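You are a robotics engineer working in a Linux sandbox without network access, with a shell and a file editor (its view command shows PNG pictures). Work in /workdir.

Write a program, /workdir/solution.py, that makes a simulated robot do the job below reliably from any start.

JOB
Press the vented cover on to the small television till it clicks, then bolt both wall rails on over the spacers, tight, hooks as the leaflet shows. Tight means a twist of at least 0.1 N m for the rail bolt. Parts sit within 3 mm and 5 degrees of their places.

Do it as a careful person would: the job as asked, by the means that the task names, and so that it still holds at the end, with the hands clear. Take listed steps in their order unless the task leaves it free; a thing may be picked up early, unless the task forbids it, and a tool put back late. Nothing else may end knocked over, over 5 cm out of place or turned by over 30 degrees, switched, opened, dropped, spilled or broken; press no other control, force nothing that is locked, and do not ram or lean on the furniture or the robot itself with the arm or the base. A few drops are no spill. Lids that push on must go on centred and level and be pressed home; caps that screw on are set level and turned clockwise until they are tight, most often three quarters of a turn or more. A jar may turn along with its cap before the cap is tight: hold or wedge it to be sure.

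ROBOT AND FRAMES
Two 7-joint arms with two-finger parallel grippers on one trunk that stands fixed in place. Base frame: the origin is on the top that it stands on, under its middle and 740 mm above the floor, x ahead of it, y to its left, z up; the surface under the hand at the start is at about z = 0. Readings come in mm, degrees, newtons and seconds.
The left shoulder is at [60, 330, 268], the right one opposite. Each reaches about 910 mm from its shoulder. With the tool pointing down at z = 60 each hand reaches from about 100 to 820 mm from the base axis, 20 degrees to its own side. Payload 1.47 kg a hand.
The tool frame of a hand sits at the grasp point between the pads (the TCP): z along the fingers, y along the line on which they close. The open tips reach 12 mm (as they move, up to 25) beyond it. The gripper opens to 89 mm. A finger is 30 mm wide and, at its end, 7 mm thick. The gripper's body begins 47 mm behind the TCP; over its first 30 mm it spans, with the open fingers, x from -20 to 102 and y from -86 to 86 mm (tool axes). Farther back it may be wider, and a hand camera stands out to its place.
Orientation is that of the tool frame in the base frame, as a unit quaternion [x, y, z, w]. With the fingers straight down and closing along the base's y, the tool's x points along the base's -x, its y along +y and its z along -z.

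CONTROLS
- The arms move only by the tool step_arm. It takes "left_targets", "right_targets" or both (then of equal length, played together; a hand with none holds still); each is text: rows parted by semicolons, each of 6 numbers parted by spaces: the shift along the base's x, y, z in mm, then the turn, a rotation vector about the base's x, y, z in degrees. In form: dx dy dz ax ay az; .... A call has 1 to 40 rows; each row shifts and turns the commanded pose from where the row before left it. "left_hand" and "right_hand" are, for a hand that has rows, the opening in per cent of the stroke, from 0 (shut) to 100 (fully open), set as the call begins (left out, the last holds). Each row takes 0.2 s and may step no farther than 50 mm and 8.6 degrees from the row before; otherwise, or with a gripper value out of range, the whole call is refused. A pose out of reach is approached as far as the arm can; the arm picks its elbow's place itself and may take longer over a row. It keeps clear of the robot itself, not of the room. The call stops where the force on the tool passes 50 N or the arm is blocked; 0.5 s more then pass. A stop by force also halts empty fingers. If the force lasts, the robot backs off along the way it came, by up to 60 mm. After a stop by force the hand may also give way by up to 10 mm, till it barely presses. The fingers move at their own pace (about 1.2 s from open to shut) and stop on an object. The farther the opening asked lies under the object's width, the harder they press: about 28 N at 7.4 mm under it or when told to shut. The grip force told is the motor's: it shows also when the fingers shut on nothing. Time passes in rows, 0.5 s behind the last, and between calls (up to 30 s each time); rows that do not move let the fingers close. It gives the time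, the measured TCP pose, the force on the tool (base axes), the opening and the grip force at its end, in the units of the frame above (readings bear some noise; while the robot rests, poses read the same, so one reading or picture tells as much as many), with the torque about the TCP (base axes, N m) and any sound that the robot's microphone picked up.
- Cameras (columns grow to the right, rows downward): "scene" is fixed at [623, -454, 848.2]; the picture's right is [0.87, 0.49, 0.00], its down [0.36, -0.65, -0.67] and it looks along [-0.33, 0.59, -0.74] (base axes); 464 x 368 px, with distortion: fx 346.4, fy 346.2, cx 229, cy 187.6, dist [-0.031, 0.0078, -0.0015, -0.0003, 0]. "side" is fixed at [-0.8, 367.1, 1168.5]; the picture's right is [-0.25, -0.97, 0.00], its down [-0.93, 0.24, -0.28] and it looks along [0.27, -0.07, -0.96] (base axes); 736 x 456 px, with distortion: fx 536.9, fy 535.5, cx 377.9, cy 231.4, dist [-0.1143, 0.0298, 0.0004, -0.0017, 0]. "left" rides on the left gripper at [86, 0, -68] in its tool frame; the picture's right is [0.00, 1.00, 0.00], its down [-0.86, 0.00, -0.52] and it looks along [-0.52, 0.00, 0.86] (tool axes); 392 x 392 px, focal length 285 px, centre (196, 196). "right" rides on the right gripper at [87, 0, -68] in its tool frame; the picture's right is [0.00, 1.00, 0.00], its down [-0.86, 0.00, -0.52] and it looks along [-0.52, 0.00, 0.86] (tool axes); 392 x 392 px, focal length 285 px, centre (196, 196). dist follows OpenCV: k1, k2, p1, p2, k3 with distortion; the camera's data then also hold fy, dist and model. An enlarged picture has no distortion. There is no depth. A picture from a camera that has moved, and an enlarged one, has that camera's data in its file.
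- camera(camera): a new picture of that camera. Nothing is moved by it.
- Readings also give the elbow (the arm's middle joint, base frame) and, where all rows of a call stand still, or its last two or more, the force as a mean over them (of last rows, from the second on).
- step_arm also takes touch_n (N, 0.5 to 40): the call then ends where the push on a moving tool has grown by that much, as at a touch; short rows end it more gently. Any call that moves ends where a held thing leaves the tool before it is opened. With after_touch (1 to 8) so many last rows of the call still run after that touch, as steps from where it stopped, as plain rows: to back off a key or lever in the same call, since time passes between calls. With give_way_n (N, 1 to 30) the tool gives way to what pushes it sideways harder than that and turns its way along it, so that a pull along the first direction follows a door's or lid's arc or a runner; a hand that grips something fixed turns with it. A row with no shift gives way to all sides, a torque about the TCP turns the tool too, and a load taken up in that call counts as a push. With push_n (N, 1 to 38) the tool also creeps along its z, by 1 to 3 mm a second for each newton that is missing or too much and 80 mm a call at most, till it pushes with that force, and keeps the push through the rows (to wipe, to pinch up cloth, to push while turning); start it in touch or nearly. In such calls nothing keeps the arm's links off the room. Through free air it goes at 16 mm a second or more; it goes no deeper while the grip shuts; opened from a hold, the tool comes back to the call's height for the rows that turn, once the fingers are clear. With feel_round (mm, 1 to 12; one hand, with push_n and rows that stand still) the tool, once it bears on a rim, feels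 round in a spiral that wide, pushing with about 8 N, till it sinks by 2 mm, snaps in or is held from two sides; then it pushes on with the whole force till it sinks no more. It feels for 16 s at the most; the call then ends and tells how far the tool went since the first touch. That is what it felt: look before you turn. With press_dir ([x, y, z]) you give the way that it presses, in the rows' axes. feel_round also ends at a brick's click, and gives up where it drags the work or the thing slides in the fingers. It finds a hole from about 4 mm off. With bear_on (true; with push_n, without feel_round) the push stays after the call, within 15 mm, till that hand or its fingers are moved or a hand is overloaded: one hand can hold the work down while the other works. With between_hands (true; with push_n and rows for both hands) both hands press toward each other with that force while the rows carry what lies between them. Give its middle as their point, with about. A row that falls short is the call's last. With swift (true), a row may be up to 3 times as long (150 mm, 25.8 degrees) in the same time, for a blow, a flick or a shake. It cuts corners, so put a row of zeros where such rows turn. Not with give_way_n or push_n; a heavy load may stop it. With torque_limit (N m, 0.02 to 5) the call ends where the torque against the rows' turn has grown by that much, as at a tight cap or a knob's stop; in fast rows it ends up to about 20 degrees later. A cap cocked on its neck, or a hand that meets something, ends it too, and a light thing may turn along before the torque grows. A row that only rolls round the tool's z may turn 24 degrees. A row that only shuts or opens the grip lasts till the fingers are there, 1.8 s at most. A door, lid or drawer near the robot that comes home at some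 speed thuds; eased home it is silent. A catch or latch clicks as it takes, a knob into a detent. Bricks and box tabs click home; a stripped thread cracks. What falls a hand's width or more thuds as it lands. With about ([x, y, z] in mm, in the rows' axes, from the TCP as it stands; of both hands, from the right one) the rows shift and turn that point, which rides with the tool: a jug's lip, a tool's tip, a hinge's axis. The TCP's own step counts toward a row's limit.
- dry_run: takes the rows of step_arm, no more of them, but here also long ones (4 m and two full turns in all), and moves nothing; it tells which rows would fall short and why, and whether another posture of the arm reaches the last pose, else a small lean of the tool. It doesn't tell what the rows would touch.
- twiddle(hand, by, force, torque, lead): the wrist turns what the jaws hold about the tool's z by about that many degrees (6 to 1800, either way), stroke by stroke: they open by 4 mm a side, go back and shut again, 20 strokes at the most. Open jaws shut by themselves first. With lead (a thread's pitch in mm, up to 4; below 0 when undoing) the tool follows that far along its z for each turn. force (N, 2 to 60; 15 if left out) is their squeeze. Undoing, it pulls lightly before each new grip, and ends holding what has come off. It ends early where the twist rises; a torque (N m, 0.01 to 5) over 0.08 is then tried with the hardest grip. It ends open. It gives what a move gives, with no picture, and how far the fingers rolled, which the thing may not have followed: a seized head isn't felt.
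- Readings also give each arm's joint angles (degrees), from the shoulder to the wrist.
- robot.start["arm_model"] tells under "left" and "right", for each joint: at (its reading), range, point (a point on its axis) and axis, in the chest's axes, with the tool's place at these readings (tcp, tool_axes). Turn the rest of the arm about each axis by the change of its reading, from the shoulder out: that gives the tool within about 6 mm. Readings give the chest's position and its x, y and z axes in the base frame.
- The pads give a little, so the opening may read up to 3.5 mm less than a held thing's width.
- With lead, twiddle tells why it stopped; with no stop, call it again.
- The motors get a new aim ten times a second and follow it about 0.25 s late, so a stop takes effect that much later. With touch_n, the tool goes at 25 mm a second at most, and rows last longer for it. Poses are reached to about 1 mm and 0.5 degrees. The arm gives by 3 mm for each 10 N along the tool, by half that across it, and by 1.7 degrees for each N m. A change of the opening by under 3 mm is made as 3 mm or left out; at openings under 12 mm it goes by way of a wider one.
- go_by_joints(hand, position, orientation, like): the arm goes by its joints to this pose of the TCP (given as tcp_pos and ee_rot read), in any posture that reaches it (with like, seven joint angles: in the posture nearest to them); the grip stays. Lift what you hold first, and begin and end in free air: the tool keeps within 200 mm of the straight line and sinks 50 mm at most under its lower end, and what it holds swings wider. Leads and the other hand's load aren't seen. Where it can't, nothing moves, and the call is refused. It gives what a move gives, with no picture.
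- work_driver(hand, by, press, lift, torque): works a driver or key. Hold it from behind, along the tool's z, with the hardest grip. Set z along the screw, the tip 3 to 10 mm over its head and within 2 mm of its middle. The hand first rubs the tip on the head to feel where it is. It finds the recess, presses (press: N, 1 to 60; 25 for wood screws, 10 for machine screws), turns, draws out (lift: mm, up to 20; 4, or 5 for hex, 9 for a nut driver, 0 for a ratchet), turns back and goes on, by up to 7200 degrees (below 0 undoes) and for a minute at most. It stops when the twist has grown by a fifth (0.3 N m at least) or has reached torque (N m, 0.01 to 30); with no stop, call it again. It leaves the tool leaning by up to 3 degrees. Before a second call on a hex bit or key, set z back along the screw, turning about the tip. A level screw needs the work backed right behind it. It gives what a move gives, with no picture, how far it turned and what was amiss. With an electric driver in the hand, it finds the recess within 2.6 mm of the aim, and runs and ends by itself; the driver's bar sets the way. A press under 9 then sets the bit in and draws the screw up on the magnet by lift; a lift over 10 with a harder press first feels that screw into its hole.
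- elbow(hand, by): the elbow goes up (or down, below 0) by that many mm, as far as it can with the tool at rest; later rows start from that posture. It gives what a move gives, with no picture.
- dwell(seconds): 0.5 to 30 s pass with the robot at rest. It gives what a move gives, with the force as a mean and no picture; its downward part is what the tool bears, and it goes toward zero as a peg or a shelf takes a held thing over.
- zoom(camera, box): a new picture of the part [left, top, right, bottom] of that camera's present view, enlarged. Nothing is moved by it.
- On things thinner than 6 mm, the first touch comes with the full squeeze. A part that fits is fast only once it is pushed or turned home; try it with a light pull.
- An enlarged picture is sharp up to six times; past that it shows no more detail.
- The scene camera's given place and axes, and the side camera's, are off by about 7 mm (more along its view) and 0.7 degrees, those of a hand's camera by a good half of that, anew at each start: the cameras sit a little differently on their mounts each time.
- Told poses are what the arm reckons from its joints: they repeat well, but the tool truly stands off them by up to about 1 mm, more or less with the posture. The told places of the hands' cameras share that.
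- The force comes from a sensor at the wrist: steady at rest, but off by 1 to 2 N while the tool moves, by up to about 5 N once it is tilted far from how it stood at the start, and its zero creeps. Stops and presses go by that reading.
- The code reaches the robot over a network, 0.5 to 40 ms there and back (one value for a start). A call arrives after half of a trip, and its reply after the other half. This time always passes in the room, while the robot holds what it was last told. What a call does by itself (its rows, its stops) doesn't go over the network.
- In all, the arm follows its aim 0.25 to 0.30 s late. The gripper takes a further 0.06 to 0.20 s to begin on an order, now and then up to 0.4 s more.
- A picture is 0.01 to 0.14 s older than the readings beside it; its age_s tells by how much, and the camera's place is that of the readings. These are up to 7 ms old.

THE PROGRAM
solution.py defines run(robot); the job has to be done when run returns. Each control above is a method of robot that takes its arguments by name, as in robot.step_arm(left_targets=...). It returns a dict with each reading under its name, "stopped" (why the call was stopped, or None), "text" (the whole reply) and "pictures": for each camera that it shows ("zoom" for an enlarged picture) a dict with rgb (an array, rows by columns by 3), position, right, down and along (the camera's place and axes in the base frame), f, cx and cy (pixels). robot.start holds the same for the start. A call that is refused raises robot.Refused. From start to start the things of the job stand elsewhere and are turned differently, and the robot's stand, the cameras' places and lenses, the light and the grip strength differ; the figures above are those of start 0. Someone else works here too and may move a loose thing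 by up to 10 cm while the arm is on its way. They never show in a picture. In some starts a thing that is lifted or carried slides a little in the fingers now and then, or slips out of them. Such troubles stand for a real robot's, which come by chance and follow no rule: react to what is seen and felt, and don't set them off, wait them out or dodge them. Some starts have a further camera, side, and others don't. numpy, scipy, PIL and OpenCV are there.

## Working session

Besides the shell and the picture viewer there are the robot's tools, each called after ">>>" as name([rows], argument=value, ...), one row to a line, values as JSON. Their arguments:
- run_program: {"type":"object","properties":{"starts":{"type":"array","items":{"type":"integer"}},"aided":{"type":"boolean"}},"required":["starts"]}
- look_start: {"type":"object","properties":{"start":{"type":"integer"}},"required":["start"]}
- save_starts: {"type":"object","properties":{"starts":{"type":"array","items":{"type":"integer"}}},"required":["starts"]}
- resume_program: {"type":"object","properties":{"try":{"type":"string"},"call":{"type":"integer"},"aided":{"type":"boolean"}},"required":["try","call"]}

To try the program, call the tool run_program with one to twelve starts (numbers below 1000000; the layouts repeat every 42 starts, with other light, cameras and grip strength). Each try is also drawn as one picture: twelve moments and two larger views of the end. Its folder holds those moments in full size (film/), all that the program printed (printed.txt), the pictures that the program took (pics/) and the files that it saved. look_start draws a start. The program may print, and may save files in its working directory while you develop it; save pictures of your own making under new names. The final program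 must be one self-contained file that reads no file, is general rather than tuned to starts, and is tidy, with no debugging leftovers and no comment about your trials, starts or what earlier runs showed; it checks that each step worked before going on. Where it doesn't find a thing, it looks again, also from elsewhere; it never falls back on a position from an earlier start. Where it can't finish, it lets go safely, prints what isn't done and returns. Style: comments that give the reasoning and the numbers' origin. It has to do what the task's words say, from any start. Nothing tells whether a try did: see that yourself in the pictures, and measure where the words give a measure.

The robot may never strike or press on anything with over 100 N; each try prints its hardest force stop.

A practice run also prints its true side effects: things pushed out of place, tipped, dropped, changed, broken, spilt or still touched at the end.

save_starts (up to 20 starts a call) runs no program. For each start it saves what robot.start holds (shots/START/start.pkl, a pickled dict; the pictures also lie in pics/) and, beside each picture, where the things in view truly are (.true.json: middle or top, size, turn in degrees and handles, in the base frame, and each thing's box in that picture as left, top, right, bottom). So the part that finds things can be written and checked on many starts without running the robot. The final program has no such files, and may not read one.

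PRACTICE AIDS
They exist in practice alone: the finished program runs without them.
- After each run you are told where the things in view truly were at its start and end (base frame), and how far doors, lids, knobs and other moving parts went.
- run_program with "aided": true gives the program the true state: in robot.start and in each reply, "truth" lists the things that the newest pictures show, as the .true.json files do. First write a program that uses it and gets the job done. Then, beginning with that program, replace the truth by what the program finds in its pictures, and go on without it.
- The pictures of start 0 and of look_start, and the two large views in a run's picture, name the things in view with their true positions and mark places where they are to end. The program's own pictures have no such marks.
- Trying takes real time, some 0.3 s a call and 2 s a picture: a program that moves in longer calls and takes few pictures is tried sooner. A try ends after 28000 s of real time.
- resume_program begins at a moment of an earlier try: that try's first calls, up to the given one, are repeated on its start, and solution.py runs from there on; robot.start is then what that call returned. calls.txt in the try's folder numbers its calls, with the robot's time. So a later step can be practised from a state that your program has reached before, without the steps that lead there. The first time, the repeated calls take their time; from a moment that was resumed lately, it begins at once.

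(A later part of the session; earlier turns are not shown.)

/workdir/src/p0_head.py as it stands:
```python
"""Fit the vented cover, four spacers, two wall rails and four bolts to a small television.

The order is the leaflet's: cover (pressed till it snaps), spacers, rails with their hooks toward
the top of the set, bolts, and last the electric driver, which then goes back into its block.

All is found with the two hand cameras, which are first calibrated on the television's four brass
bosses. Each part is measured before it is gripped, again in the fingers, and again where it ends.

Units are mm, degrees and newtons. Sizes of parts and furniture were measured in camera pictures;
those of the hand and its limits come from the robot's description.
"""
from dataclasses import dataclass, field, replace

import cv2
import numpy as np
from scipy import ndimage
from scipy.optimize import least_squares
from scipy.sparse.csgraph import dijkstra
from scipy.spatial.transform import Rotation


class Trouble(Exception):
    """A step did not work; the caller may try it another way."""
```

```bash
        for new in view.things():
            near = 12 if new.kind in ("spacer", "bolt") else 25
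            same = [t for t in things if not t.fitted and t not in held and t.kind != "tool block"
                    and (t.kind == "driver") == (new.kind == "driver")
                    and norm((t.middle() - new.middle())[:2]) < (near if t.kind == new.kind else 12)]
            if new.kind == "other":
                known = [p for t in things for p in t.prisms()]
                if not known or prism_gaps(new.pose.p, known) > 8:
                    things.append(new)
            elif same:
                same[0].kind, same[0].pose, same[0].shape = new.kind, new.pose, new.shape
            else:
                if new.kind in ("driver", "cover", "bolt block"):      # there is but one
                    gone = (new.kind, "tool block") if new.kind == "driver" else (new.kind,)
                    things[:] = [t for t in things if t.kind not in gone or t.fitted or t in held]
                things.append(new)
                if new.kind == "driver":
                    things.append(Thing("tool block", new.pose * level(0, 0, -6)))
        return view

    def survey(self, enough, near=None):
        """Look over the bench, each time at what is least seen, until `enough()`."""
        tv = self.room.tv
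        cells = tv(np.c_[(*grid(range(-360, 360, 24), range(-600, 601, 24), [0.0]),)])
        standing = self.room.furniture()[:7] + self.arms[0].column() + self.arms[1].column()
        cells = cells[self.room.on_bench(cells) & (prism_gaps(cells + UP, standing) > 0)]
        weights = np.ones(len(cells)) if near is None else 0.03 + np.exp(-norm((cells - near)[:, :2]) / 90)
        lookouts = []
        for arm in self.arms:
            x, y, turn, height, pitch = grid(range(160, 560, 120), range(-420, 421, 140), (90, 180, 270), (400, 540), (31, 12))
            targets = np.c_[x, tv.p[1] + y, 0 * x]
            p, R = viewpoints(targets, height, bearing(targets - arm.base) + turn, pitch)
            q, costs = arm.postures(p, R, [0])
            for i in np.flatnonzero(costs < 3):
                u, v, depth = arm.camera(Pose(p[i], R[i])).inverse()(cells).T
                u, v = abs(u / depth), v / depth    # the view spans 0.69; open fingers hide its lower corners
                lookouts.append((arm, q[i], costs[i], (u < 0.6) & (abs(v) < 0.6) & ((v < 0.15) | (u < 0.3))))
        for _ in range(14):
            if enough():
                return True
            gains = [weights[seen].sum() / (1 + 0.1 * cost + 0.5 * arm.parked + abs(q - arm.q).max() / 1000)
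                     for arm, q, cost, seen in lookouts]
            arm, q, _, seen = lookouts.pop(int(np.argmax(gains)))
            self.go(arm, q)
            if arm.opening < 80:
                arm.set_opening(STROKE)
            view = self.scan(arm.panorama())
            bare = view.shot.sample(view.shot.project(cells[None]), view.strange)[0] < 0.5
            weights[seen] *= np.where(bare[seen], 0.15, 0.5)
            note("survey", arm.side, arm.pose.p.round(), {k: len(self.loose(k)) for k in (*NEEDED, "bolt block", "other")})
        return enough()

    # Taking things

    def plan_grasp(self, thing, seats):
        """The best way for either arm to take a thing such that it can also bring it to all `seats`."""
        options = list(grips(thing))
        best = (np.inf, None)
        for arm in self.arms:
            if norm(thing.pose.p - arm.base) > 850:
                continue
            costs = np.array([option[3] for option in options]) + 0.7 * arm.parked
            hovers = np.zeros((len(options), 7))
            for opening in {option[2] for option in options}:
                index = np.flatnonzero([option[2] == opening for option in options])
                p, R = stack([thing.pose * options[i][0] for i in index])
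                around = dict(opening=opening, ignore=[thing], snug=True)
                q, cost = arm.postures(p, R, **around)
                for back in np.array([0.3, 0.6, 1.0]) * HOVER[thing.kind]:
                    live = np.flatnonzero(np.isfinite(cost))
                    if len(live):
                        q[live], reached = arm.chain.solve(p[live] - back * R[live, :, 2], R[live], q[live])
                        cost[live[~reached | (arm.gaps(q[live], with_other=False, **around) < 6)]] = np.inf
                costs[index] += cost + arm.chain.strain(q) / 2
                hovers[index] = q
            onward = {}
            for i in np.argsort(costs):
                if costs[i] >= best[0]:
                    break
                tool, width, opening, _ = options[i]
                grip = held_as(thing.kind, tool.inverse())
                key = tuple(np.r_[grip.p, grip.R[0]].round(1))
                if key not in onward:
                    onward[key] = max(self.plan_seat(arm, thing, grip, width, seat)[2] for seat in seats)
                if costs[i] + onward[key] < best[0]:
                    best = (costs[i] + onward[key], Grasp(arm, thing, tool, width, opening, hovers[i]))
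        if best[1] is None:
            raise Trouble(f"no hand can take the {thing.kind} at {thing.pose.p.round()}")
        return best[1]

    def plan_seat(self, arm, thing, grip, width, seat):
        """The best of a part's allowed poses in a seat: (that pose, the posture over it, cost)."""
        options = seat_options(thing.kind, seat)
        extra = np.zeros(len(options))
        if thing.kind == "driver":      # at full stretch the bit may lean a little toward the arm
            axis = np.cross(UP, arm.base - seat.p * [1, 1, 0])
            leans = [0, 1.5, 3]
            extra = np.repeat(leans, len(options))
            options = [Pose(o.p, spin(axis / norm(axis), lean) @ o.R) for lean in leans for o in options]
        p, R = stack([option * grip.inverse() for option in options])
        around = dict(opening=width + 3, ignore=[thing], snug=True)
        q, costs = arm.postures(p, R, **around)
        q, reached = arm.chain.solve(p + OVER_SEAT[thing.kind] * UP, R, q)
        costs = np.where(reached, costs + extra + arm.chain.strain(q) / 2 + abs(q - arm.q)[:, 6] / 400, np.inf)
        return options[costs.argmin()], q[costs.argmin()], costs.min()

    def measure(self, arm, thing):
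        """Measure a thing on the bench from close by; False if it is not where it was."""
        if thing.kind == "driver":
            found = list(BenchView(arm.look(thing.pose([0, 0, 220]), 90), self.room).drivers())
            pose, agreement = (found[0].pose, 1) if found else (None, 0)
        else:
            small = thing.kind in ("spacer", "bolt")
            view = BenchView(arm.look(thing.middle(), 60 if small else 260), self.room)
            pose, agreement = view.refine(thing, 4 if small else 6)
        note("measure", thing.kind, round(agreement, 2), None if pose is None else (pose.p - thing.pose.p).round(1))
        if agreement < 0.5 or norm(pose.p - thing.pose.p) > 6:
            return False
        thing.pose = pose
        return True

    def take(self, grasp):
        """Go to a thing, make sure of its place on the way down, grip it and lift it."""
        arm, thing = grasp.arm, grasp.thing
        self.go(arm, grasp.q)
        planned = thing.pose
        if thing.kind != "driver":
            self.scan(arm.picture([0, 0, PICTURE, PICTURE]))
        if thing not in self.room.things or norm(thing.pose.p - planned.p) > 8 or not self.measure(arm, thing):
            if thing in self.room.things and thing.pose is planned:
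                self.room.things.remove(thing)
            self.lost_at = planned.p
            raise Trouble(f"the {thing.kind} is not where it was")
        near = level(0, 0, -NEAR[thing.kind])
        arm.move(thing.pose * grasp.tool * near, opening=grasp.opening)
        if not self.measure(arm, thing):
            arm.move(arm.aim * level(0, 0, -60))
            raise Trouble(f"the {thing.kind} has been moved")
        tool = thing.pose * grasp.tool
        arm.settle(tool * near)
        if arm.move(Pose(tool.p + arm.aim.p - (tool * near).p, tool.R), touch_n=7)["stopped"]:
            arm.move(tool * level(0, 0, -HOVER[thing.kind]))
            raise Trouble(f"the fingers met something on the way to the {thing.kind}")
        arm.set_opening(0)
        note("grip", thing.kind, arm.side, arm.opening, (tool.p - arm.pose.p).round(1), round(180 - tool.tilt))
        if not -4 < arm.opening - grasp.width < 2:      # the pads give by up to 3.5 mm
            arm.set_opening(grasp.opening)
            arm.move(tool * level(0, 0, -HOVER[thing.kind]))
            raise Trouble(f"the {thing.kind} is not between the fingers")
        arm.held, arm.width = thing, arm.opening
        arm.grip = held_as(thing.kind, Pose(arm.pose.p, tool.R).inverse() * thing.pose)
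        self.in_hand(arm)
        arm.move(arm.aim * level(0, 0, -HOVER[thing.kind]))
        self.check_hold(arm)
        self.in_hand(arm)

    def fetch(self, kind, seats):
        """Take the next part of this kind from the bench; gives the arm that holds it."""
        if not self.survey(lambda: bool(self.loose(kind)), self.lost_at) if not self.loose(kind) else False:
            raise Trouble(f"no {kind} is to be found")
        plans = []
        for thing in self.loose(kind):
            try:
                plans.append(self.plan_grasp(thing, seats))
                break
            except Trouble as trouble:
                reason = trouble
        if not plans:
            raise reason
        self.take(plans[0])
        return plans[0].arm

    def check_hold(self, arm):
        """Notice a part that has left the fingers: they have then shut."""
        if arm.opening < arm.width - 3:
            thing, arm.held, self.lost_at = arm.held, None, arm.pose.p
            self.room.things.remove(thing)
            raise Trouble(f"the {thing.kind} slipped out of the fingers")

    def in_hand(self, arm):
        kind = arm.held.kind
        pose = arm.pose * arm.grip
        arm.look(pose([0, 0, {"spacer": 7, "bolt": 13, "driver": 15}.get(kind, 15)]), {"spacer": 34, "bolt": 40, "driver": 60}.get(kind, 400))

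    # Fitting them

    def bring(self, arm, seat):
        """Carry what an arm holds to over its seat; gives the pose that it is to have there."""
        seat, q, cost = self.plan_seat(arm, arm.held, arm.grip, arm.width, seat)
        if np.isinf(cost):
            raise Trouble(f"the {arm.held.kind} cannot be brought to its place")
        self.go(arm, q)
        self.check_hold(arm)
        return seat

    def hold_at(self, arm, seat, height):
        arm.settle((seat * arm.grip.inverse()).shifted(height * UP))
        self.check_hold(arm)

    def height(self, arm, seat):
        """How far the held part still is over its seat; the arm's give hides nothing of that."""
        return float((arm.pose * arm.grip).p[2] - seat.p[2])

    def find_bore(self, arm, place, bore, reach=4.0):
        """The exact place of a dark bore in a light ring, or None."""
        shot = arm.look(place, 34)
        scores, places = ring_scores(shot, Pose(place), reach + 10, bore, bore + 2.5, 0.35)
        scores[norm(places - place) > reach] = -1
        pose, agreement = fit(shot, circle(bore, 0, -1), Pose(places.reshape(-1, 3)[scores.argmax()]), [2, 2, 0, 0, 0, 0], 1.0)
        note("bore", (pose.p - place).round(1), round(agreement, 2), round(scores.max(), 2))
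        return pose.p if agreement > 0.5 and scores.max() > 0.1 else None

    def lower(self, arm, depth, stride, force):
        return arm.rise(-depth, stride=stride, touch_n=force)

    def press(self, arm, force, **options):
        reply = arm.step([np.zeros(6)] * 4, push_n=force, press_dir=[0, 0, -1], **options)
        note("press", force, options, arm.pose.p, [l for l in reply["text"].split("\n") if not l.startswith(("left", "right", "chest", "time"))])
        return reply

    def let_go(self, arm, pose, opening, height=50):
        """Leave the held thing at `pose` and draw the hand straight up."""
        arm.held.pose, arm.held.fitted, arm.held = pose, True, None
        arm.set_opening(opening)
        arm.rise(height, stride=20)
        arm.aim = arm.pose

    def fit_cover(self, arm, seat):
        seat = self.bring(arm, seat)
        self.in_hand(arm)
        self.hold_at(arm, seat, 12)
        self.in_hand(arm)
        for boss in BOSSES:
            place = self.room.tv(boss + BOSS_TOP * UP)
            if (arm.pose.inverse()(place))[0] > 0:
                arm.look(place, 40)
        self.lower(arm, 14, 2, 6)
        note("cover touch", self.height(arm, seat))
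        heard = self.press(arm, 10)["text"] + self.press(arm, 32)["text"]
        note("cover", self.height(arm, seat), "snap" in heard)
        self.let_go(arm, seat, arm.width + 14)
        arm.picture([0, 0, PICTURE, PICTURE])

    def fit_spacer(self, arm, seat):
        seat = self.bring(arm, seat)
        self.hold_at(arm, seat, 34)
        self.in_hand(arm)
        place = self.find_bore(arm, seat.p, 2.6)
        seat = Pose(place, seat.R)
        self.hold_at(arm, seat, 7)
        self.lower(arm, 8, 1, 3)
        note("spacer touch", round(self.height(arm, seat), 1))
        if self.height(arm, seat) > 2:
            self.press(arm, 6, feel_round=3)
            note("spacer felt", round(self.height(arm, seat), 1))
        self.let_go(arm, seat, 26, 40)
        self.find_bore(arm, seat([0, 0, 14]), 3.2)

    def fit_rail(self, arm, seat):
        seat = self.bring(arm, seat)
        self.in_hand(arm)
        self.hold_at(arm, seat, 3)
        self.in_hand(arm)
        for x in (-50, 50):
            if arm.pose.inverse()(seat([x, 0, 0]))[0] > 0:
                self.find_bore(arm, seat([x, 0, 0]), 3.2)
        self.lower(arm, 5, 1, 3)
        note("rail touch", round(self.height(arm, seat), 1))
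        self.let_go(arm, seat, 42, 90)
        arm.look(seat.p, 230)
        for x in (-50, 50):
            self.find_bore(arm, seat([x, 0, 0]), 3.2)

    def fit_bolt(self, arm, seat):
        seat = self.bring(arm, seat)
        self.hold_at(arm, seat, 34)
        self.in_hand(arm)
        place = self.find_bore(arm, seat([0, 0, 15]), 3.2)
        if place is not None:
            seat = Pose(place - 15 * UP, seat.R)
        self.hold_at(arm, seat, 19)
        self.lower(arm, 8, 1, 2.5)
        note("bolt touch", round(self.height(arm, seat), 1))
        if self.height(arm, seat) > 13:
            self.press(arm, 4, feel_round=3)
        self.lower(arm, self.height(arm, seat) + 1, 2, 4)
        note("bolt down", round(self.height(arm, seat), 1))
        self.let_go(arm, seat, 14, 40)
        arm.look(seat([0, 0, 26]), 34)

    def drive(self, arm, head):
        seat = self.bring(arm, head)
        self.in_hand(arm)
        arm.look(head.p, 34)
        self.hold_at(arm, seat, 5)
        arm.look(head.p, 34)
        reply = self.link("work_driver", hand=arm.side, by=3600, press=12, lift=4)
        arm.aim = arm.pose
        note("drive", round(seat.tilt, 1), round(self.height(arm, seat), 1), [l for l in reply["text"].split("\n") if not l.startswith(("left", "right", "chest", "time"))])
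        self.hold_at(arm, seat, OVER_SEAT["driver"])
        arm.look(head.p, 34)

    def run(self):
        for arm in self.arms:       # clear of the driver and the leaflet, wherever they are
            arm.rise(max(1.0, 330 - arm.pose.p[2]))
        self.find_tv()
        for arm in self.arms:
            self.calibrate(arm)
        self.survey(lambda: all(len(self.loose(kind)) >= count for kind, count in NEEDED.items()))
        self.room.surveyed = True
        tv = self.room.tv
        steps = [("cover", 0, 0)] + [("spacer", x, y) for x, y, _ in BOSSES]
        steps += [("rail", 0, y) for y in (50, -50)] + [("bolt", x, y) for x, y, _ in BOSSES]
        for kind, x, y in steps:
            seat = tv * level(x, y, SEAT[kind])
            for attempt in range(3):
                try:
                    getattr(self, "fit_" + kind)(self.fetch(kind, [seat]), seat)
                    break
                except Trouble as t:
                    note("TROUBLE", t)
                    if any(a.held for a in self.arms):
                        raise
        heads = [tv * level(x, y, 80) for x, y, _ in BOSSES]
        arm = self.fetch("driver", heads)
        home = arm.held.pose
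        for head in heads:
            self.drive(arm, head)
        tool = home * arm.grip.inverse()
        q, cost = arm.postures(*stack([tool.shifted(95 * UP)]))
        self.go(arm, q[0])
        self.in_hand(arm)
        arm.look(home([0, 0, 64]), 60)
        self.hold_at(arm, home, 70)
        self.lower(arm, 71, 5, 5)
        note("home", self.height(arm, home))
        self.let_go(arm, home, 64, 80)
        arm.park()


HOVER = {"cover": 150.0, "spacer": 90.0, "rail": 140.0, "bolt": 80.0, "driver": 110.0}
NEAR = {"cover": 40.0, "spacer": 30.0, "rail": 40.0, "bolt": 30.0, "driver": 80.0}
OVER_SEAT = {"cover": 55.0, "spacer": 50.0, "rail": 45.0, "bolt": 55.0, "driver": 25.0}


def held_as(kind, grip):
    """A part's pose in the tool frame; a round part's x is turned into the fingers' middle plane."""
    if kind not in ("spacer", "bolt"):
        return grip
    return grip * level(0, 0, 0, bearing(grip.R[1, :2] @ [[0, -1], [1, 0]]))


def run(robot):
    try:
        Job(robot).run()
    except Trouble as trouble:
        print("Not done:", trouble)
E
cat >> dev.py <<'E'
def note(*a):
    open('notes.txt', 'a').write(' '.join(str(x) for x in (len(REC.log), *a)).replace('\n', ' ') + '\n')
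    if str(a[0]).startswith('TROUBLE'): print(len(REC.log), *a)
E
sed -i 's/    rec = Rec(robot); t0/    global REC\n    REC = rec = Rec(robot); t0/' dev.py
cd ..; ./build.sh p5_job.py dev.py; cat > /tmp/plan.py <<'E'
import sys; sys.path.insert(0,'/workdir')
from solution import *
import pickle,time,json,glob
from truths import truths
class R: pass
for s in eval(sys.argv[1]):
    r=R(); r.start=pickle.load(open(f'shots/{s}/start.pkl','rb')); J=Job(r); T=truths(s)
    lf=[t for k in {s,s+42,s+84} for f in glob.glob(f'shots/{k}/pics/*.true.json') for t in json.load(open(f))['things'] if t['name']=='small television']
    if not lf: lf=[dict(centre={5:(357,210),8:(357,110),16:(357,110),21:(357,210)}.get(s,(357,210)))]
    tv=J.room.tv=level(lf[0]['centre'][0]-7,lf[0]['centre'][1]); J.room.surveyed=True
    for k,c,y in T:
        J.room.things.append(Thing(k,level(*c,6*(k=='driver'),y+(180 if k=='driver' else 90))))
        if k=='driver': J.room.things.append(Thing('tool block',level(*c,0,y)))
    out=[];t0=time.time()
    for kind in NEEDED:
        seats={'cover':[tv*level(0,0,36.5)],'rail':[tv*level(0,y,69) for y in(50,-50)],'driver':[tv*level(x,y,80) for x,y,_ in BOSSES]}.get(kind) or [tv*level(x,y,SEAT[kind]) for x,y,_ in BOSSES]
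        for i,t in enumerate(J.loose(kind)):
            try:
                g=J.plan_grasp(t,seats if kind=='driver' else [seats[i%len(seats)]]); pit=np.degrees(np.arcsin(g.tool.R[2,0]))
                if abs(pit)>1 or (g.arm.side=='left')!=(kind in('cover','spacer')) or g.width==70 or (kind=='rail' and abs(g.tool.p[0])>1): out.append(f'{kind}{t.pose.p[:2].round()} {g.arm.side[0]} p{pit:.0f} w{g.width} x{g.tool.p[0]:.0f};')
            except Trouble as e: out.append(f'FAIL {e};')
            if kind!='driver': t.pose=seats[i%len(seats)]; t.fitted=True
    print(s,*out,round(time.time()-t0,1))
E
python3 /tmp/plan.py "range(42)"
```

```text
1470 solution.py
0 spacer[448. 501.] l p10 w16 x1; spacer[109. 399.] l p-30 w16 x-3; spacer[419. 715.] l p10 w16 x0; spacer[370. 727.] l p10 w16 x1; FAIL no hand can take the bolt at [ 227. -310.    0.]; FAIL no hand can take the bolt at [169.   4.   0.]; FAIL no hand can take the bolt at [ 477. -190.    0.]; FAIL no hand can take the bolt at [ 152. -133.    0.]; 4.1
1 spacer[364. 669.] l p10 w16 x-1; spacer[539. 448.] l p-10 w16 x-1; spacer[485. 637.] l p10 w16 x-1; spacer[127. 443.] l p30 w16 x-1; rail[210. -85.] r p0 w34 x-25; FAIL no hand can take the bolt at [107.  67.   0.]; FAIL no hand can take the bolt at [105.  14.   0.]; 2.8
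2 spacer[406. 657.] l p10 w16 x-0; spacer[353. 520.] l p10 w16 x1; spacer[403. 579.] l p10 w16 x1; spacer[440. 556.] l p10 w16 x-0; FAIL no hand can take the bolt at [ 378. -326.    0.]; FAIL no hand can take the bolt at [ 328. -291.    0.]; FAIL no hand can take the bolt at [ 335. -323.    0.]; FAIL no hand can take the bolt at [141. -68.   0.]; 4.5
3 cover[192. 155.] r p0 w36 x0; spacer[438. 248.] l p10 w16 x-1; spacer[379. 316.] r p10 w16 x0; spacer[543. 353.] l p10 w16 x-1; spacer[330. 202.] r p10 w16 x0; FAIL no hand can take the bolt at [ 165. -531.    0.]; FAIL no hand can take the bolt at [ 410. -601.    0.]; FAIL no hand can take the bolt at [ 460. -608.    0.]; FAIL no hand can take the bolt at [ 447. -442.    0.]; 3.6
4 spacer[379. 564.] l p10 w16 x0; spacer[374. 701.] l p10 w16 x1; spacer[426. 675.] l p10 w16 x1; spacer[335. 486.] l p10 w16 x-1; rail[264. -61.] r p20 w34 x-58; FAIL no hand can take the bolt at [ 503. -295.    0.]; FAIL no hand can take the bolt at [ 95. -72.   0.]; FAIL no hand can take the bolt at [  93. -201.    0.]; FAIL no hand can take the bolt at [ 538. -251.    0.]; 4.1
5 spacer[387. 661.] l p10 w16 x0; spacer[472. 513.] l p10 w16 x-1; spacer[328. 728.] l p10 w16 x0; spacer[406. 504.] l p10 w16 x0; rail[  63. -154.] l p0 w34 x-25; FAIL no hand can take the bolt at [ 366. -271.    0.]; FAIL no hand can take the bolt at [ 340. -165.    0.]; FAIL no hand can take the bolt at [ 274. -139.    0.]; FAIL no hand can take the bolt at [ 305. -128.    0.]; driver[ 429. -122.] l p0 w42 x0; 4.5
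6 spacer[342. 402.] l p10 w16 x-0; spacer[433. 428.] l p10 w16 x-1; spacer[196. 388.] r p20 w16 x-1; spacer[127. 269.] r p-10 w16 x-1; FAIL no hand can take the bolt at [ 209. -399.    0.]; FAIL no hand can take the bolt at [ 364. -243.    0.]; FAIL no hand can take the bolt at [ 397. -285.    0.]; FAIL no hand can take the bolt at [129. -49.   0.]; 4.0
7 spacer[308. 701.] l p10 w16 x1; spacer[390. 476.] l p10 w16 x-1; spacer[400. 595.] l p10 w16 x1; spacer[458. 568.] l p10 w16 x1; FAIL no hand can take the bolt at [ 527. -238.    0.]; FAIL no hand can take the bolt at [ 162. -106.    0.]; FAIL no hand can take the bolt at [ 322. -304.    0.]; driver[ 522. -132.] l p0 w42 x0; 3.5
8 spacer[525. 398.] l p10 w16 x-0; spacer[469. 482.] l p10 w16 x0; spacer[342. 379.] l p10 w16 x0; spacer[372. 527.] l p10 w16 x-1; rail[ 266. -215.] l p0 w34 x0; FAIL no hand can take the bolt at [ 411. -176.    0.]; FAIL no hand can take the bolt at [ 419. -239.    0.]; FAIL no hand can take the bolt at [ 438. -313.    0.]; FAIL no hand can take the bolt at [ 117. -155.    0.]; 4.3
9 cover[229. 422.] l p-10 w36 x4; spacer[376. 498.] l p10 w16 x0; spacer[484. 488.] l p10 w16 x-0; spacer[415. 525.] l p10 w16 x0; spacer[508. 430.] l p10 w16 x-0; rail[ 219. -482.] r p0 w34 x-50; rail[ 279. -357.] r p0 w34 x-50; FAIL no hand can take the bolt at [ 209. -276.    0.]; FAIL no hand can take the bolt at [ 152. -248.    0.]; FAIL no hand can take the bolt at [ 426. -410.    0.]; FAIL no hand can take the bolt at [ 403. -289.    0.]; 3.9
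10 cover[244. 469.] l p-10 w36 x4; spacer[464. 583.] l p10 w16 x0; spacer[401. 553.] l p10 w16 x0; spacer[454. 484.] l p10 w16 x0; spacer[336. 624.] l p10 w16 x1; rail[ 359. -184.] l p0 w34 x0; rail[ 289. -254.] l p0 w34 x0; FAIL no hand can take the bolt at [ 447. -294.    0.]; FAIL no hand can take the bolt at [ 478. -360.    0.]; FAIL no hand can take the bolt at [ 146. -219.    0.]; FAIL no hand can take the bolt at [  84. -100.    0.]; 4.1
11 spacer[274. 758.] l p10 w16 x-0; spacer[331. 729.] l p10 w16 x0; spacer[398. 535.] l p10 w16 x0; spacer[556. 754.] l p10 w16 x-0; rail[101. -98.] l p0 w34 x0; FAIL no hand can take the bolt at [ 103. -242.    0.]; FAIL no hand can take the bolt at [ 492. -345.    0.]; 2.4
12 spacer[461. 411.] l p10 w16 x0; spacer[448. 492.] l p10 w16 x-0; spacer[412. 514.] l p10 w16 x0; rail[ 300. -259.] l p0 w34 x0; FAIL no hand can take the bolt at [ 433. -240.    0.]; 1.9
13 cover[280. 246.] r p0 w36 x0; spacer[435. 286.] l p10 w16 x0; spacer[181.  79.] r p10 w16 x-0; spacer[415.  94.] l p10 w16 x-0; spacer[301.  88.] r p10 w16 x-1; rail[  80. -507.] r p-10 w34 x29; FAIL no hand can take the bolt at [ 427. -528.    0.]; FAIL no hand can take the bolt at [ 479. -484.    0.]; FAIL no hand can take the bolt at [ 481. -565.    0.]; FAIL no hand can take the bolt at [ 470. -605.    0.]; 3.8
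14 spacer[431. 581.] l p10 w16 x1; spacer[424. 435.] l p10 w16 x-1; spacer[456. 673.] l p10 w16 x0; spacer[ 60. 224.] r p-10 w16 x-0; FAIL no hand can take the bolt at [ 109. -125.    0.]; FAIL no hand can take the bolt at [ 281. -250.    0.]; FAIL no hand can take the bolt at [ 158. -265.    0.]; FAIL no hand can take the bolt at [ 187. -270.    0.]; 4.0
15 spacer[526. 466.] l p10 w16 x1; FAIL no hand can take the spacer at [366. 309.   0.]; spacer[467. 433.] l p10 w16 x-0; spacer[531. 369.] l p10 w16 x-0; rail[ 191. -223.] l p0 w34 x25; rail[ 321. -292.] l p0 w34 x0; FAIL no hand can take the bolt at [ 184. -448.    0.]; FAIL no hand can take the bolt at [ 431. -435.    0.]; FAIL no hand can take the bolt at [ 488. -376.    0.]; FAIL no hand can take the bolt at [ 176. -329.    0.]; 3.4
16 cover[217. 483.] l p-10 w36 x4; spacer[524. 516.] l p10 w16 x0; spacer[458. 665.] l p10 w16 x1; spacer[449. 439.] l p10 w16 x0; spacer[491. 473.] l p10 w16 x-0; FAIL no hand can take the rail at [ 292. -157.    0.]; rail[ 330. -248.] l p0 w34 x0; FAIL no hand can take the bolt at [ 421. -197.    0.]; FAIL no hand can take the bolt at [ 263. -392.    0.]; FAIL no hand can take the bolt at [  86. -181.    0.]; FAIL no hand can take the bolt at [ 203. -210.    0.]; 3.8
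17 cover[171. 480.] l p-10 w36 x-4; spacer[333. 323.] r p10 w16 x0; spacer[420. 531.] l p10 w16 x1; spacer[471. 397.] l p10 w16 x-1; spacer[245. 328.] r p10 w16 x0; rail[ 279. -228.] l p0 w34 x0; rail[ 287. -300.] l p0 w34 x0; FAIL no hand can take the bolt at [ 537. -345.    0.]; FAIL no hand can take the bolt at [ 405. -433.    0.]; FAIL no hand can take the bolt at [111. -73.   0.]; FAIL no hand can take the bolt at [ 191. -424.    0.]; 4.0
18 cover[269. 366.] l p-10 w36 x-4; spacer[480. 278.] l p10 w16 x1; spacer[153. -14.] l p10 w16 x-1; spacer[483. 343.] l p10 w16 x-1; spacer[469. 232.] r p10 w16 x0; rail[ 118. -546.] r p0 w34 x-50; rail[ 154. -161.] l p0 w34 x0; FAIL no hand can take the bolt at [ 431. -384.    0.]; FAIL no hand can take the bolt at [ 413. -450.    0.]; FAIL no hand can take the bolt at [ 337. -400.    0.]; FAIL no hand can take the bolt at [ 538. -532.    0.]; 4.1
19 spacer[413. 524.] l p10 w16 x-1; spacer[405. 562.] l p10 w16 x0; FAIL no hand can take the spacer at [303. 396.   0.]; FAIL no hand can take the spacer at [360. 426.   0.]; rail[ 254. -181.] l p0 w34 x0; rail[ 380. -244.] l p0 w34 x0; FAIL no hand can take the bolt at [ 278. -356.    0.]; FAIL no hand can take the bolt at [ 436. -333.    0.]; FAIL no hand can take the bolt at [ 120. -185.    0.]; FAIL no hand can take the bolt at [ 415. -373.    0.]; 4.2
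20 cover[216. 385.] r p10 w70 x5; spacer[422. 323.] l p10 w16 x-1; spacer[461. 321.] l p10 w16 x1; spacer[362. 410.] l p10 w16 x-0; spacer[493. 454.] l p10 w16 x-1; FAIL no hand can take the bolt at [ 108. -494.    0.]; FAIL no hand can take the bolt at [ 178. -469.    0.]; FAIL no hand can take the bolt at [ 202. -435.    0.]; FAIL no hand can take the bolt at [ 344. -478.    0.]; 3.6
21 spacer[367. 647.] l p10 w16 x0; spacer[356. 568.] l p10 w16 x-1; spacer[350. 700.] l p10 w16 x-1; spacer[251. 490.] l p10 w16 x1; rail[ 148. -167.] l p0 w34 x0; rail[ 432. -137.] r p0 w34 x25; FAIL no hand can take the bolt at [ 485. -150.    0.]; FAIL no hand can take the bolt at [283. -97.   0.]; FAIL no hand can take the bolt at [ 223. -283.    0.]; FAIL no hand can take the bolt at [ 398. -305.    0.]; 4.6
22 spacer[381. 578.] l p10 w16 x-0; spacer[449. 606.] l p10 w16 x-1; spacer[138. 476.] l p-20 w16 x1; spacer[476. 484.] l p10 w16 x-1; FAIL no hand can take the bolt at [100. -37.   0.]; FAIL no hand can take the bolt at [180. -75.   0.]; FAIL no hand can take the bolt at [129.  42.   0.]; 3.8
23 spacer[365. 583.] l p10 w16 x0; spacer[355. 499.] l p10 w16 x-1; spacer[304. 490.] l p10 w16 x-1; spacer[134. 268.] r p-10 w16 x-0; rail[ 265. -293.] l p0 w34 x0; FAIL no hand can take the bolt at [173. -73.   0.]; FAIL no hand can take the bolt at [ 58. -49.   0.]; FAIL no hand can take the bolt at [ 122. -146.    0.]; FAIL no hand can take the bolt at [ 440. -118.    0.]; driver[ 531. -126.] l p0 w42 x0; 4.2
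24 cover[143. 500.] l p10 w70 x5; spacer[388. 563.] l p10 w16 x0; spacer[289. 717.] l p10 w16 x-1; spacer[382. 485.] l p10 w16 x0; spacer[384. 432.] l p10 w16 x-1; rail[ 270. -205.] l p0 w34 x0; FAIL no hand can take the bolt at [ 101. -122.    0.]; FAIL no hand can take the bolt at [  97. -188.    0.]; FAIL no hand can take the bolt at [ 272. -352.    0.]; FAIL no hand can take the bolt at [ 197. -323.    0.]; 4.0
25 cover[241. 215.] r p0 w36 x0; spacer[404. 398.] l p10 w16 x-0; spacer[362. 335.] r p10 w16 x1; spacer[424. 219.] l p10 w16 x1; spacer[397. 142.] r p10 w16 x1; FAIL no hand can take the bolt at [ 462. -571.    0.]; FAIL no hand can take the bolt at [ 210. -645.    0.]; 2.8
26 spacer[433. 377.] l p10 w16 x0; spacer[448. 279.] l p10 w16 x1; spacer[474. 483.] l p10 w16 x-0; spacer[ 93. 121.] r p10 w16 x1; rail[ 295. -286.] l p0 w34 x0; FAIL no hand can take the bolt at [ 228. -454.    0.]; FAIL no hand can take the bolt at [ 319. -508.    0.]; FAIL no hand can take the bolt at [ 181. -409.    0.]; FAIL no hand can take the bolt at [ 287. -370.    0.]; 3.7
27 spacer[364. 415.] l p10 w16 x-0; spacer[311. 419.] l p10 w16 x1; spacer[176. 304.] r p-10 w16 x0; spacer[465. 462.] l p10 w16 x1; rail[ 151. -209.] l p0 w34 x0; FAIL no hand can take the bolt at [ 313. -243.    0.]; FAIL no hand can take the bolt at [ 484. -232.    0.]; FAIL no hand can take the bolt at [ 281. -183.    0.]; FAIL no hand can take the bolt at [ 520. -160.    0.]; 3.8
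28 spacer[607. 555.] l p10 w16 x1; spacer[490. 463.] l p10 w16 x-0; spacer[ 97. 205.] r p10 w16 x-1; spacer[402. 378.] l p10 w16 x-0; rail[ 96. -19.] l p-10 w34 x29; rail[ 255. -260.] l p0 w34 x0; FAIL no hand can take the bolt at [ 445. -206.    0.]; FAIL no hand can take the bolt at [ 361. -216.    0.]; FAIL no hand can take the bolt at [ 278. -169.    0.]; FAIL no hand can take the bolt at [ 410. -198.    0.]; 4.4
29 cover[106. 528.] l p-10 w36 x-4; spacer[295. 497.] l p10 w16 x1; spacer[479. 673.] l p10 w16 x0; spacer[249. 439.] l p10 w16 x-1; spacer[265. 543.] l p10 w16 x-1; rail[ 180. -118.] l p0 w34 x0; rail[ 262. -192.] l p0 w34 x0; FAIL no hand can take the bolt at [ 401. -204.    0.]; FAIL no hand can take the bolt at [100.  57.   0.]; FAIL no hand can take the bolt at [  75. -227.    0.]; FAIL no hand can take the bolt at [ 402. -261.    0.]; 4.4
30 spacer[419. 634.] l p10 w16 x-1; spacer[406. 731.] l p10 w16 x0; spacer[415. 488.] l p10 w16 x-0; spacer[435. 541.] l p10 w16 x1; rail[ 126. -153.] l p0 w34 x0; FAIL no hand can take the bolt at [ 268. -299.    0.]; FAIL no hand can take the bolt at [422. -67.   0.]; FAIL no hand can take the bolt at [ 342. -150.    0.]; 3.5
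31 spacer[419. 725.] l p10 w16 x1; spacer[350. 602.] l p10 w16 x-0; spacer[360. 562.] l p10 w16 x-0; spacer[371. 518.] l p10 w16 x1; FAIL no hand can take the bolt at [ 178. -149.    0.]; FAIL no hand can take the bolt at [157. -57.   0.]; FAIL no hand can take the bolt at [ 394. -143.    0.]; 3.6
32 spacer[367. 527.] l p10 w16 x0; spacer[284. 522.] l p10 w16 x-1; spacer[139. 236.] r p10 w16 x1; spacer[418. 346.] l p10 w16 x0; rail[ 333. -267.] l p10 w34 x4; FAIL no hand can take the bolt at [ 295. -476.    0.]; FAIL no hand can take the bolt at [ 188. -278.    0.]; FAIL no hand can take the bolt at [ 325. -471.    0.]; FAIL no hand can take the bolt at [ 171. -474.    0.]; 3.7
33 cover[225. 164.] r p0 w36 x0; spacer[447. 201.] l p10 w16 x1; spacer[415. 109.] r p10 w16 x1; spacer[401. 267.] l p10 w16 x-1; FAIL no hand can take the bolt at [ 518. -659.    0.]; FAIL no hand can take the bolt at [ 394. -671.    0.]; 2.5
34 cover[213. 469.] l p10 w36 x-4; spacer[391. 642.] l p10 w16 x-1; spacer[560. 369.] l p-10 w16 x-0; spacer[443. 478.] l p10 w16 x-0; 1.3
35 spacer[456. 676.] l p10 w16 x0; spacer[475. 765.] l p10 w16 x-0; spacer[420. 488.] l p10 w16 x-0; spacer[465. 499.] l p10 w16 x-1; rail[ 184. -167.] l p0 w34 x0; FAIL no hand can take the bolt at [ 327. -279.    0.]; FAIL no hand can take the bolt at [ 372. -132.    0.]; FAIL no hand can take the bolt at [ 455. -213.    0.]; FAIL no hand can take the bolt at [ 374. -289.    0.]; driver[ 463. -132.] l p0 w42 x0; 4.1
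36 cover[270. 226.] r p0 w36 x0; spacer[466. 368.] l p10 w16 x-0; spacer[154.  51.] r p10 w16 x1; spacer[451. 320.] l p10 w16 x1; spacer[437. 197.] l p10 w16 x-1; FAIL no hand can take the bolt at [  82. -593.    0.]; FAIL no hand can take the bolt at [ 226. -648.    0.]; FAIL no hand can take the bolt at [ 155. -432.    0.]; FAIL no hand can take the bolt at [ 422. -535.    0.]; 3.5
37 spacer[382. 603.] l p10 w16 x-1; spacer[365. 526.] l p10 w16 x-0; spacer[480. 468.] l p10 w16 x1; driver[ 496. -159.] l p0 w42 x0; 1.3
38 cover[171. 169.] r p0 w36 x0; spacer[497. 126.] l p10 w16 x0; spacer[294. 164.] r p10 w16 x0; spacer[413. 159.] l p10 w16 x1; spacer[122. -72.] l p10 w16 x1; rail[  50. -574.] r p0 w34 x-25; FAIL no hand can take the bolt at [ 458. -479.    0.]; FAIL no hand can take the bolt at [ 435. -645.    0.]; FAIL no hand can take the bolt at [ 464. -680.    0.]; FAIL no hand can take the bolt at [ 249. -547.    0.]; 3.5
39 spacer[405. 725.] l p10 w16 x0; spacer[134. 396.] r p30 w16 x3; spacer[540. 465.] l p10 w16 x0; spacer[427. 600.] l p10 w16 x-0; rail[  79. -186.] l p0 w34 x0; FAIL no hand can take the bolt at [ 386. -253.    0.]; FAIL no hand can take the bolt at [ 467. -173.    0.]; FAIL no hand can take the bolt at [ 239. -311.    0.]; FAIL no hand can take the bolt at [ 322. -160.    0.]; 4.4
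40 spacer[411. 766.] l p10 w16 x-1; spacer[427. 726.] l p10 w16 x-0; spacer[358. 567.] l p10 w16 x0; spacer[377. 664.] l p10 w16 x-0; FAIL no hand can take the bolt at [456. -52.   0.]; FAIL no hand can take the bolt at [ 99. -93.   0.]; 2.9
41 spacer[358. 692.] l p10 w16 x0; spacer[372. 606.] l p10 w16 x-0; spacer[418. 511.] l p10 w16 x0; spacer[177. 437.] l p20 w16 x1; rail[  91. -193.] l p0 w34 x0; FAIL no hand can take the bolt at [125.  19.   0.]; FAIL no hand can take the bolt at [ 457. -193.    0.]; FAIL no hand can take the bolt at [355. -50.   0.]; FAIL no hand can take the bolt at [ 377. -348.    0.]; driver[515. -97.] l p0 w42 x0; 4.7
```

```bash
cd /workdir; ls; wc -l src/*; cat build.sh
```

```text
build.sh
kin.py
lib0.py
mont.py
pics
rec.py
runs
shots
showlog.py
solution.py
src
start0
surv.py
truths.py
v
vis.py
   31 src/dev.py
   25 src/p0_head.py
  211 src/p1_geom.py
  318 src/p2_arm.py
  184 src/p3_vis.py
  204 src/p4_bench.py
  497 src/p5_job.py
   45 src/x_collect.py
 1515 total
#!/bin/bash
# build.sh [extra files]: concatenates the parts into solution.py
cd /workdir/src; cat p0_head.py p1_geom.py p2_arm.py p3_vis.py p4_bench.py "$@" > ../solution.py; cd ..; python3 -c "import solution" && wc -l solution.py
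```

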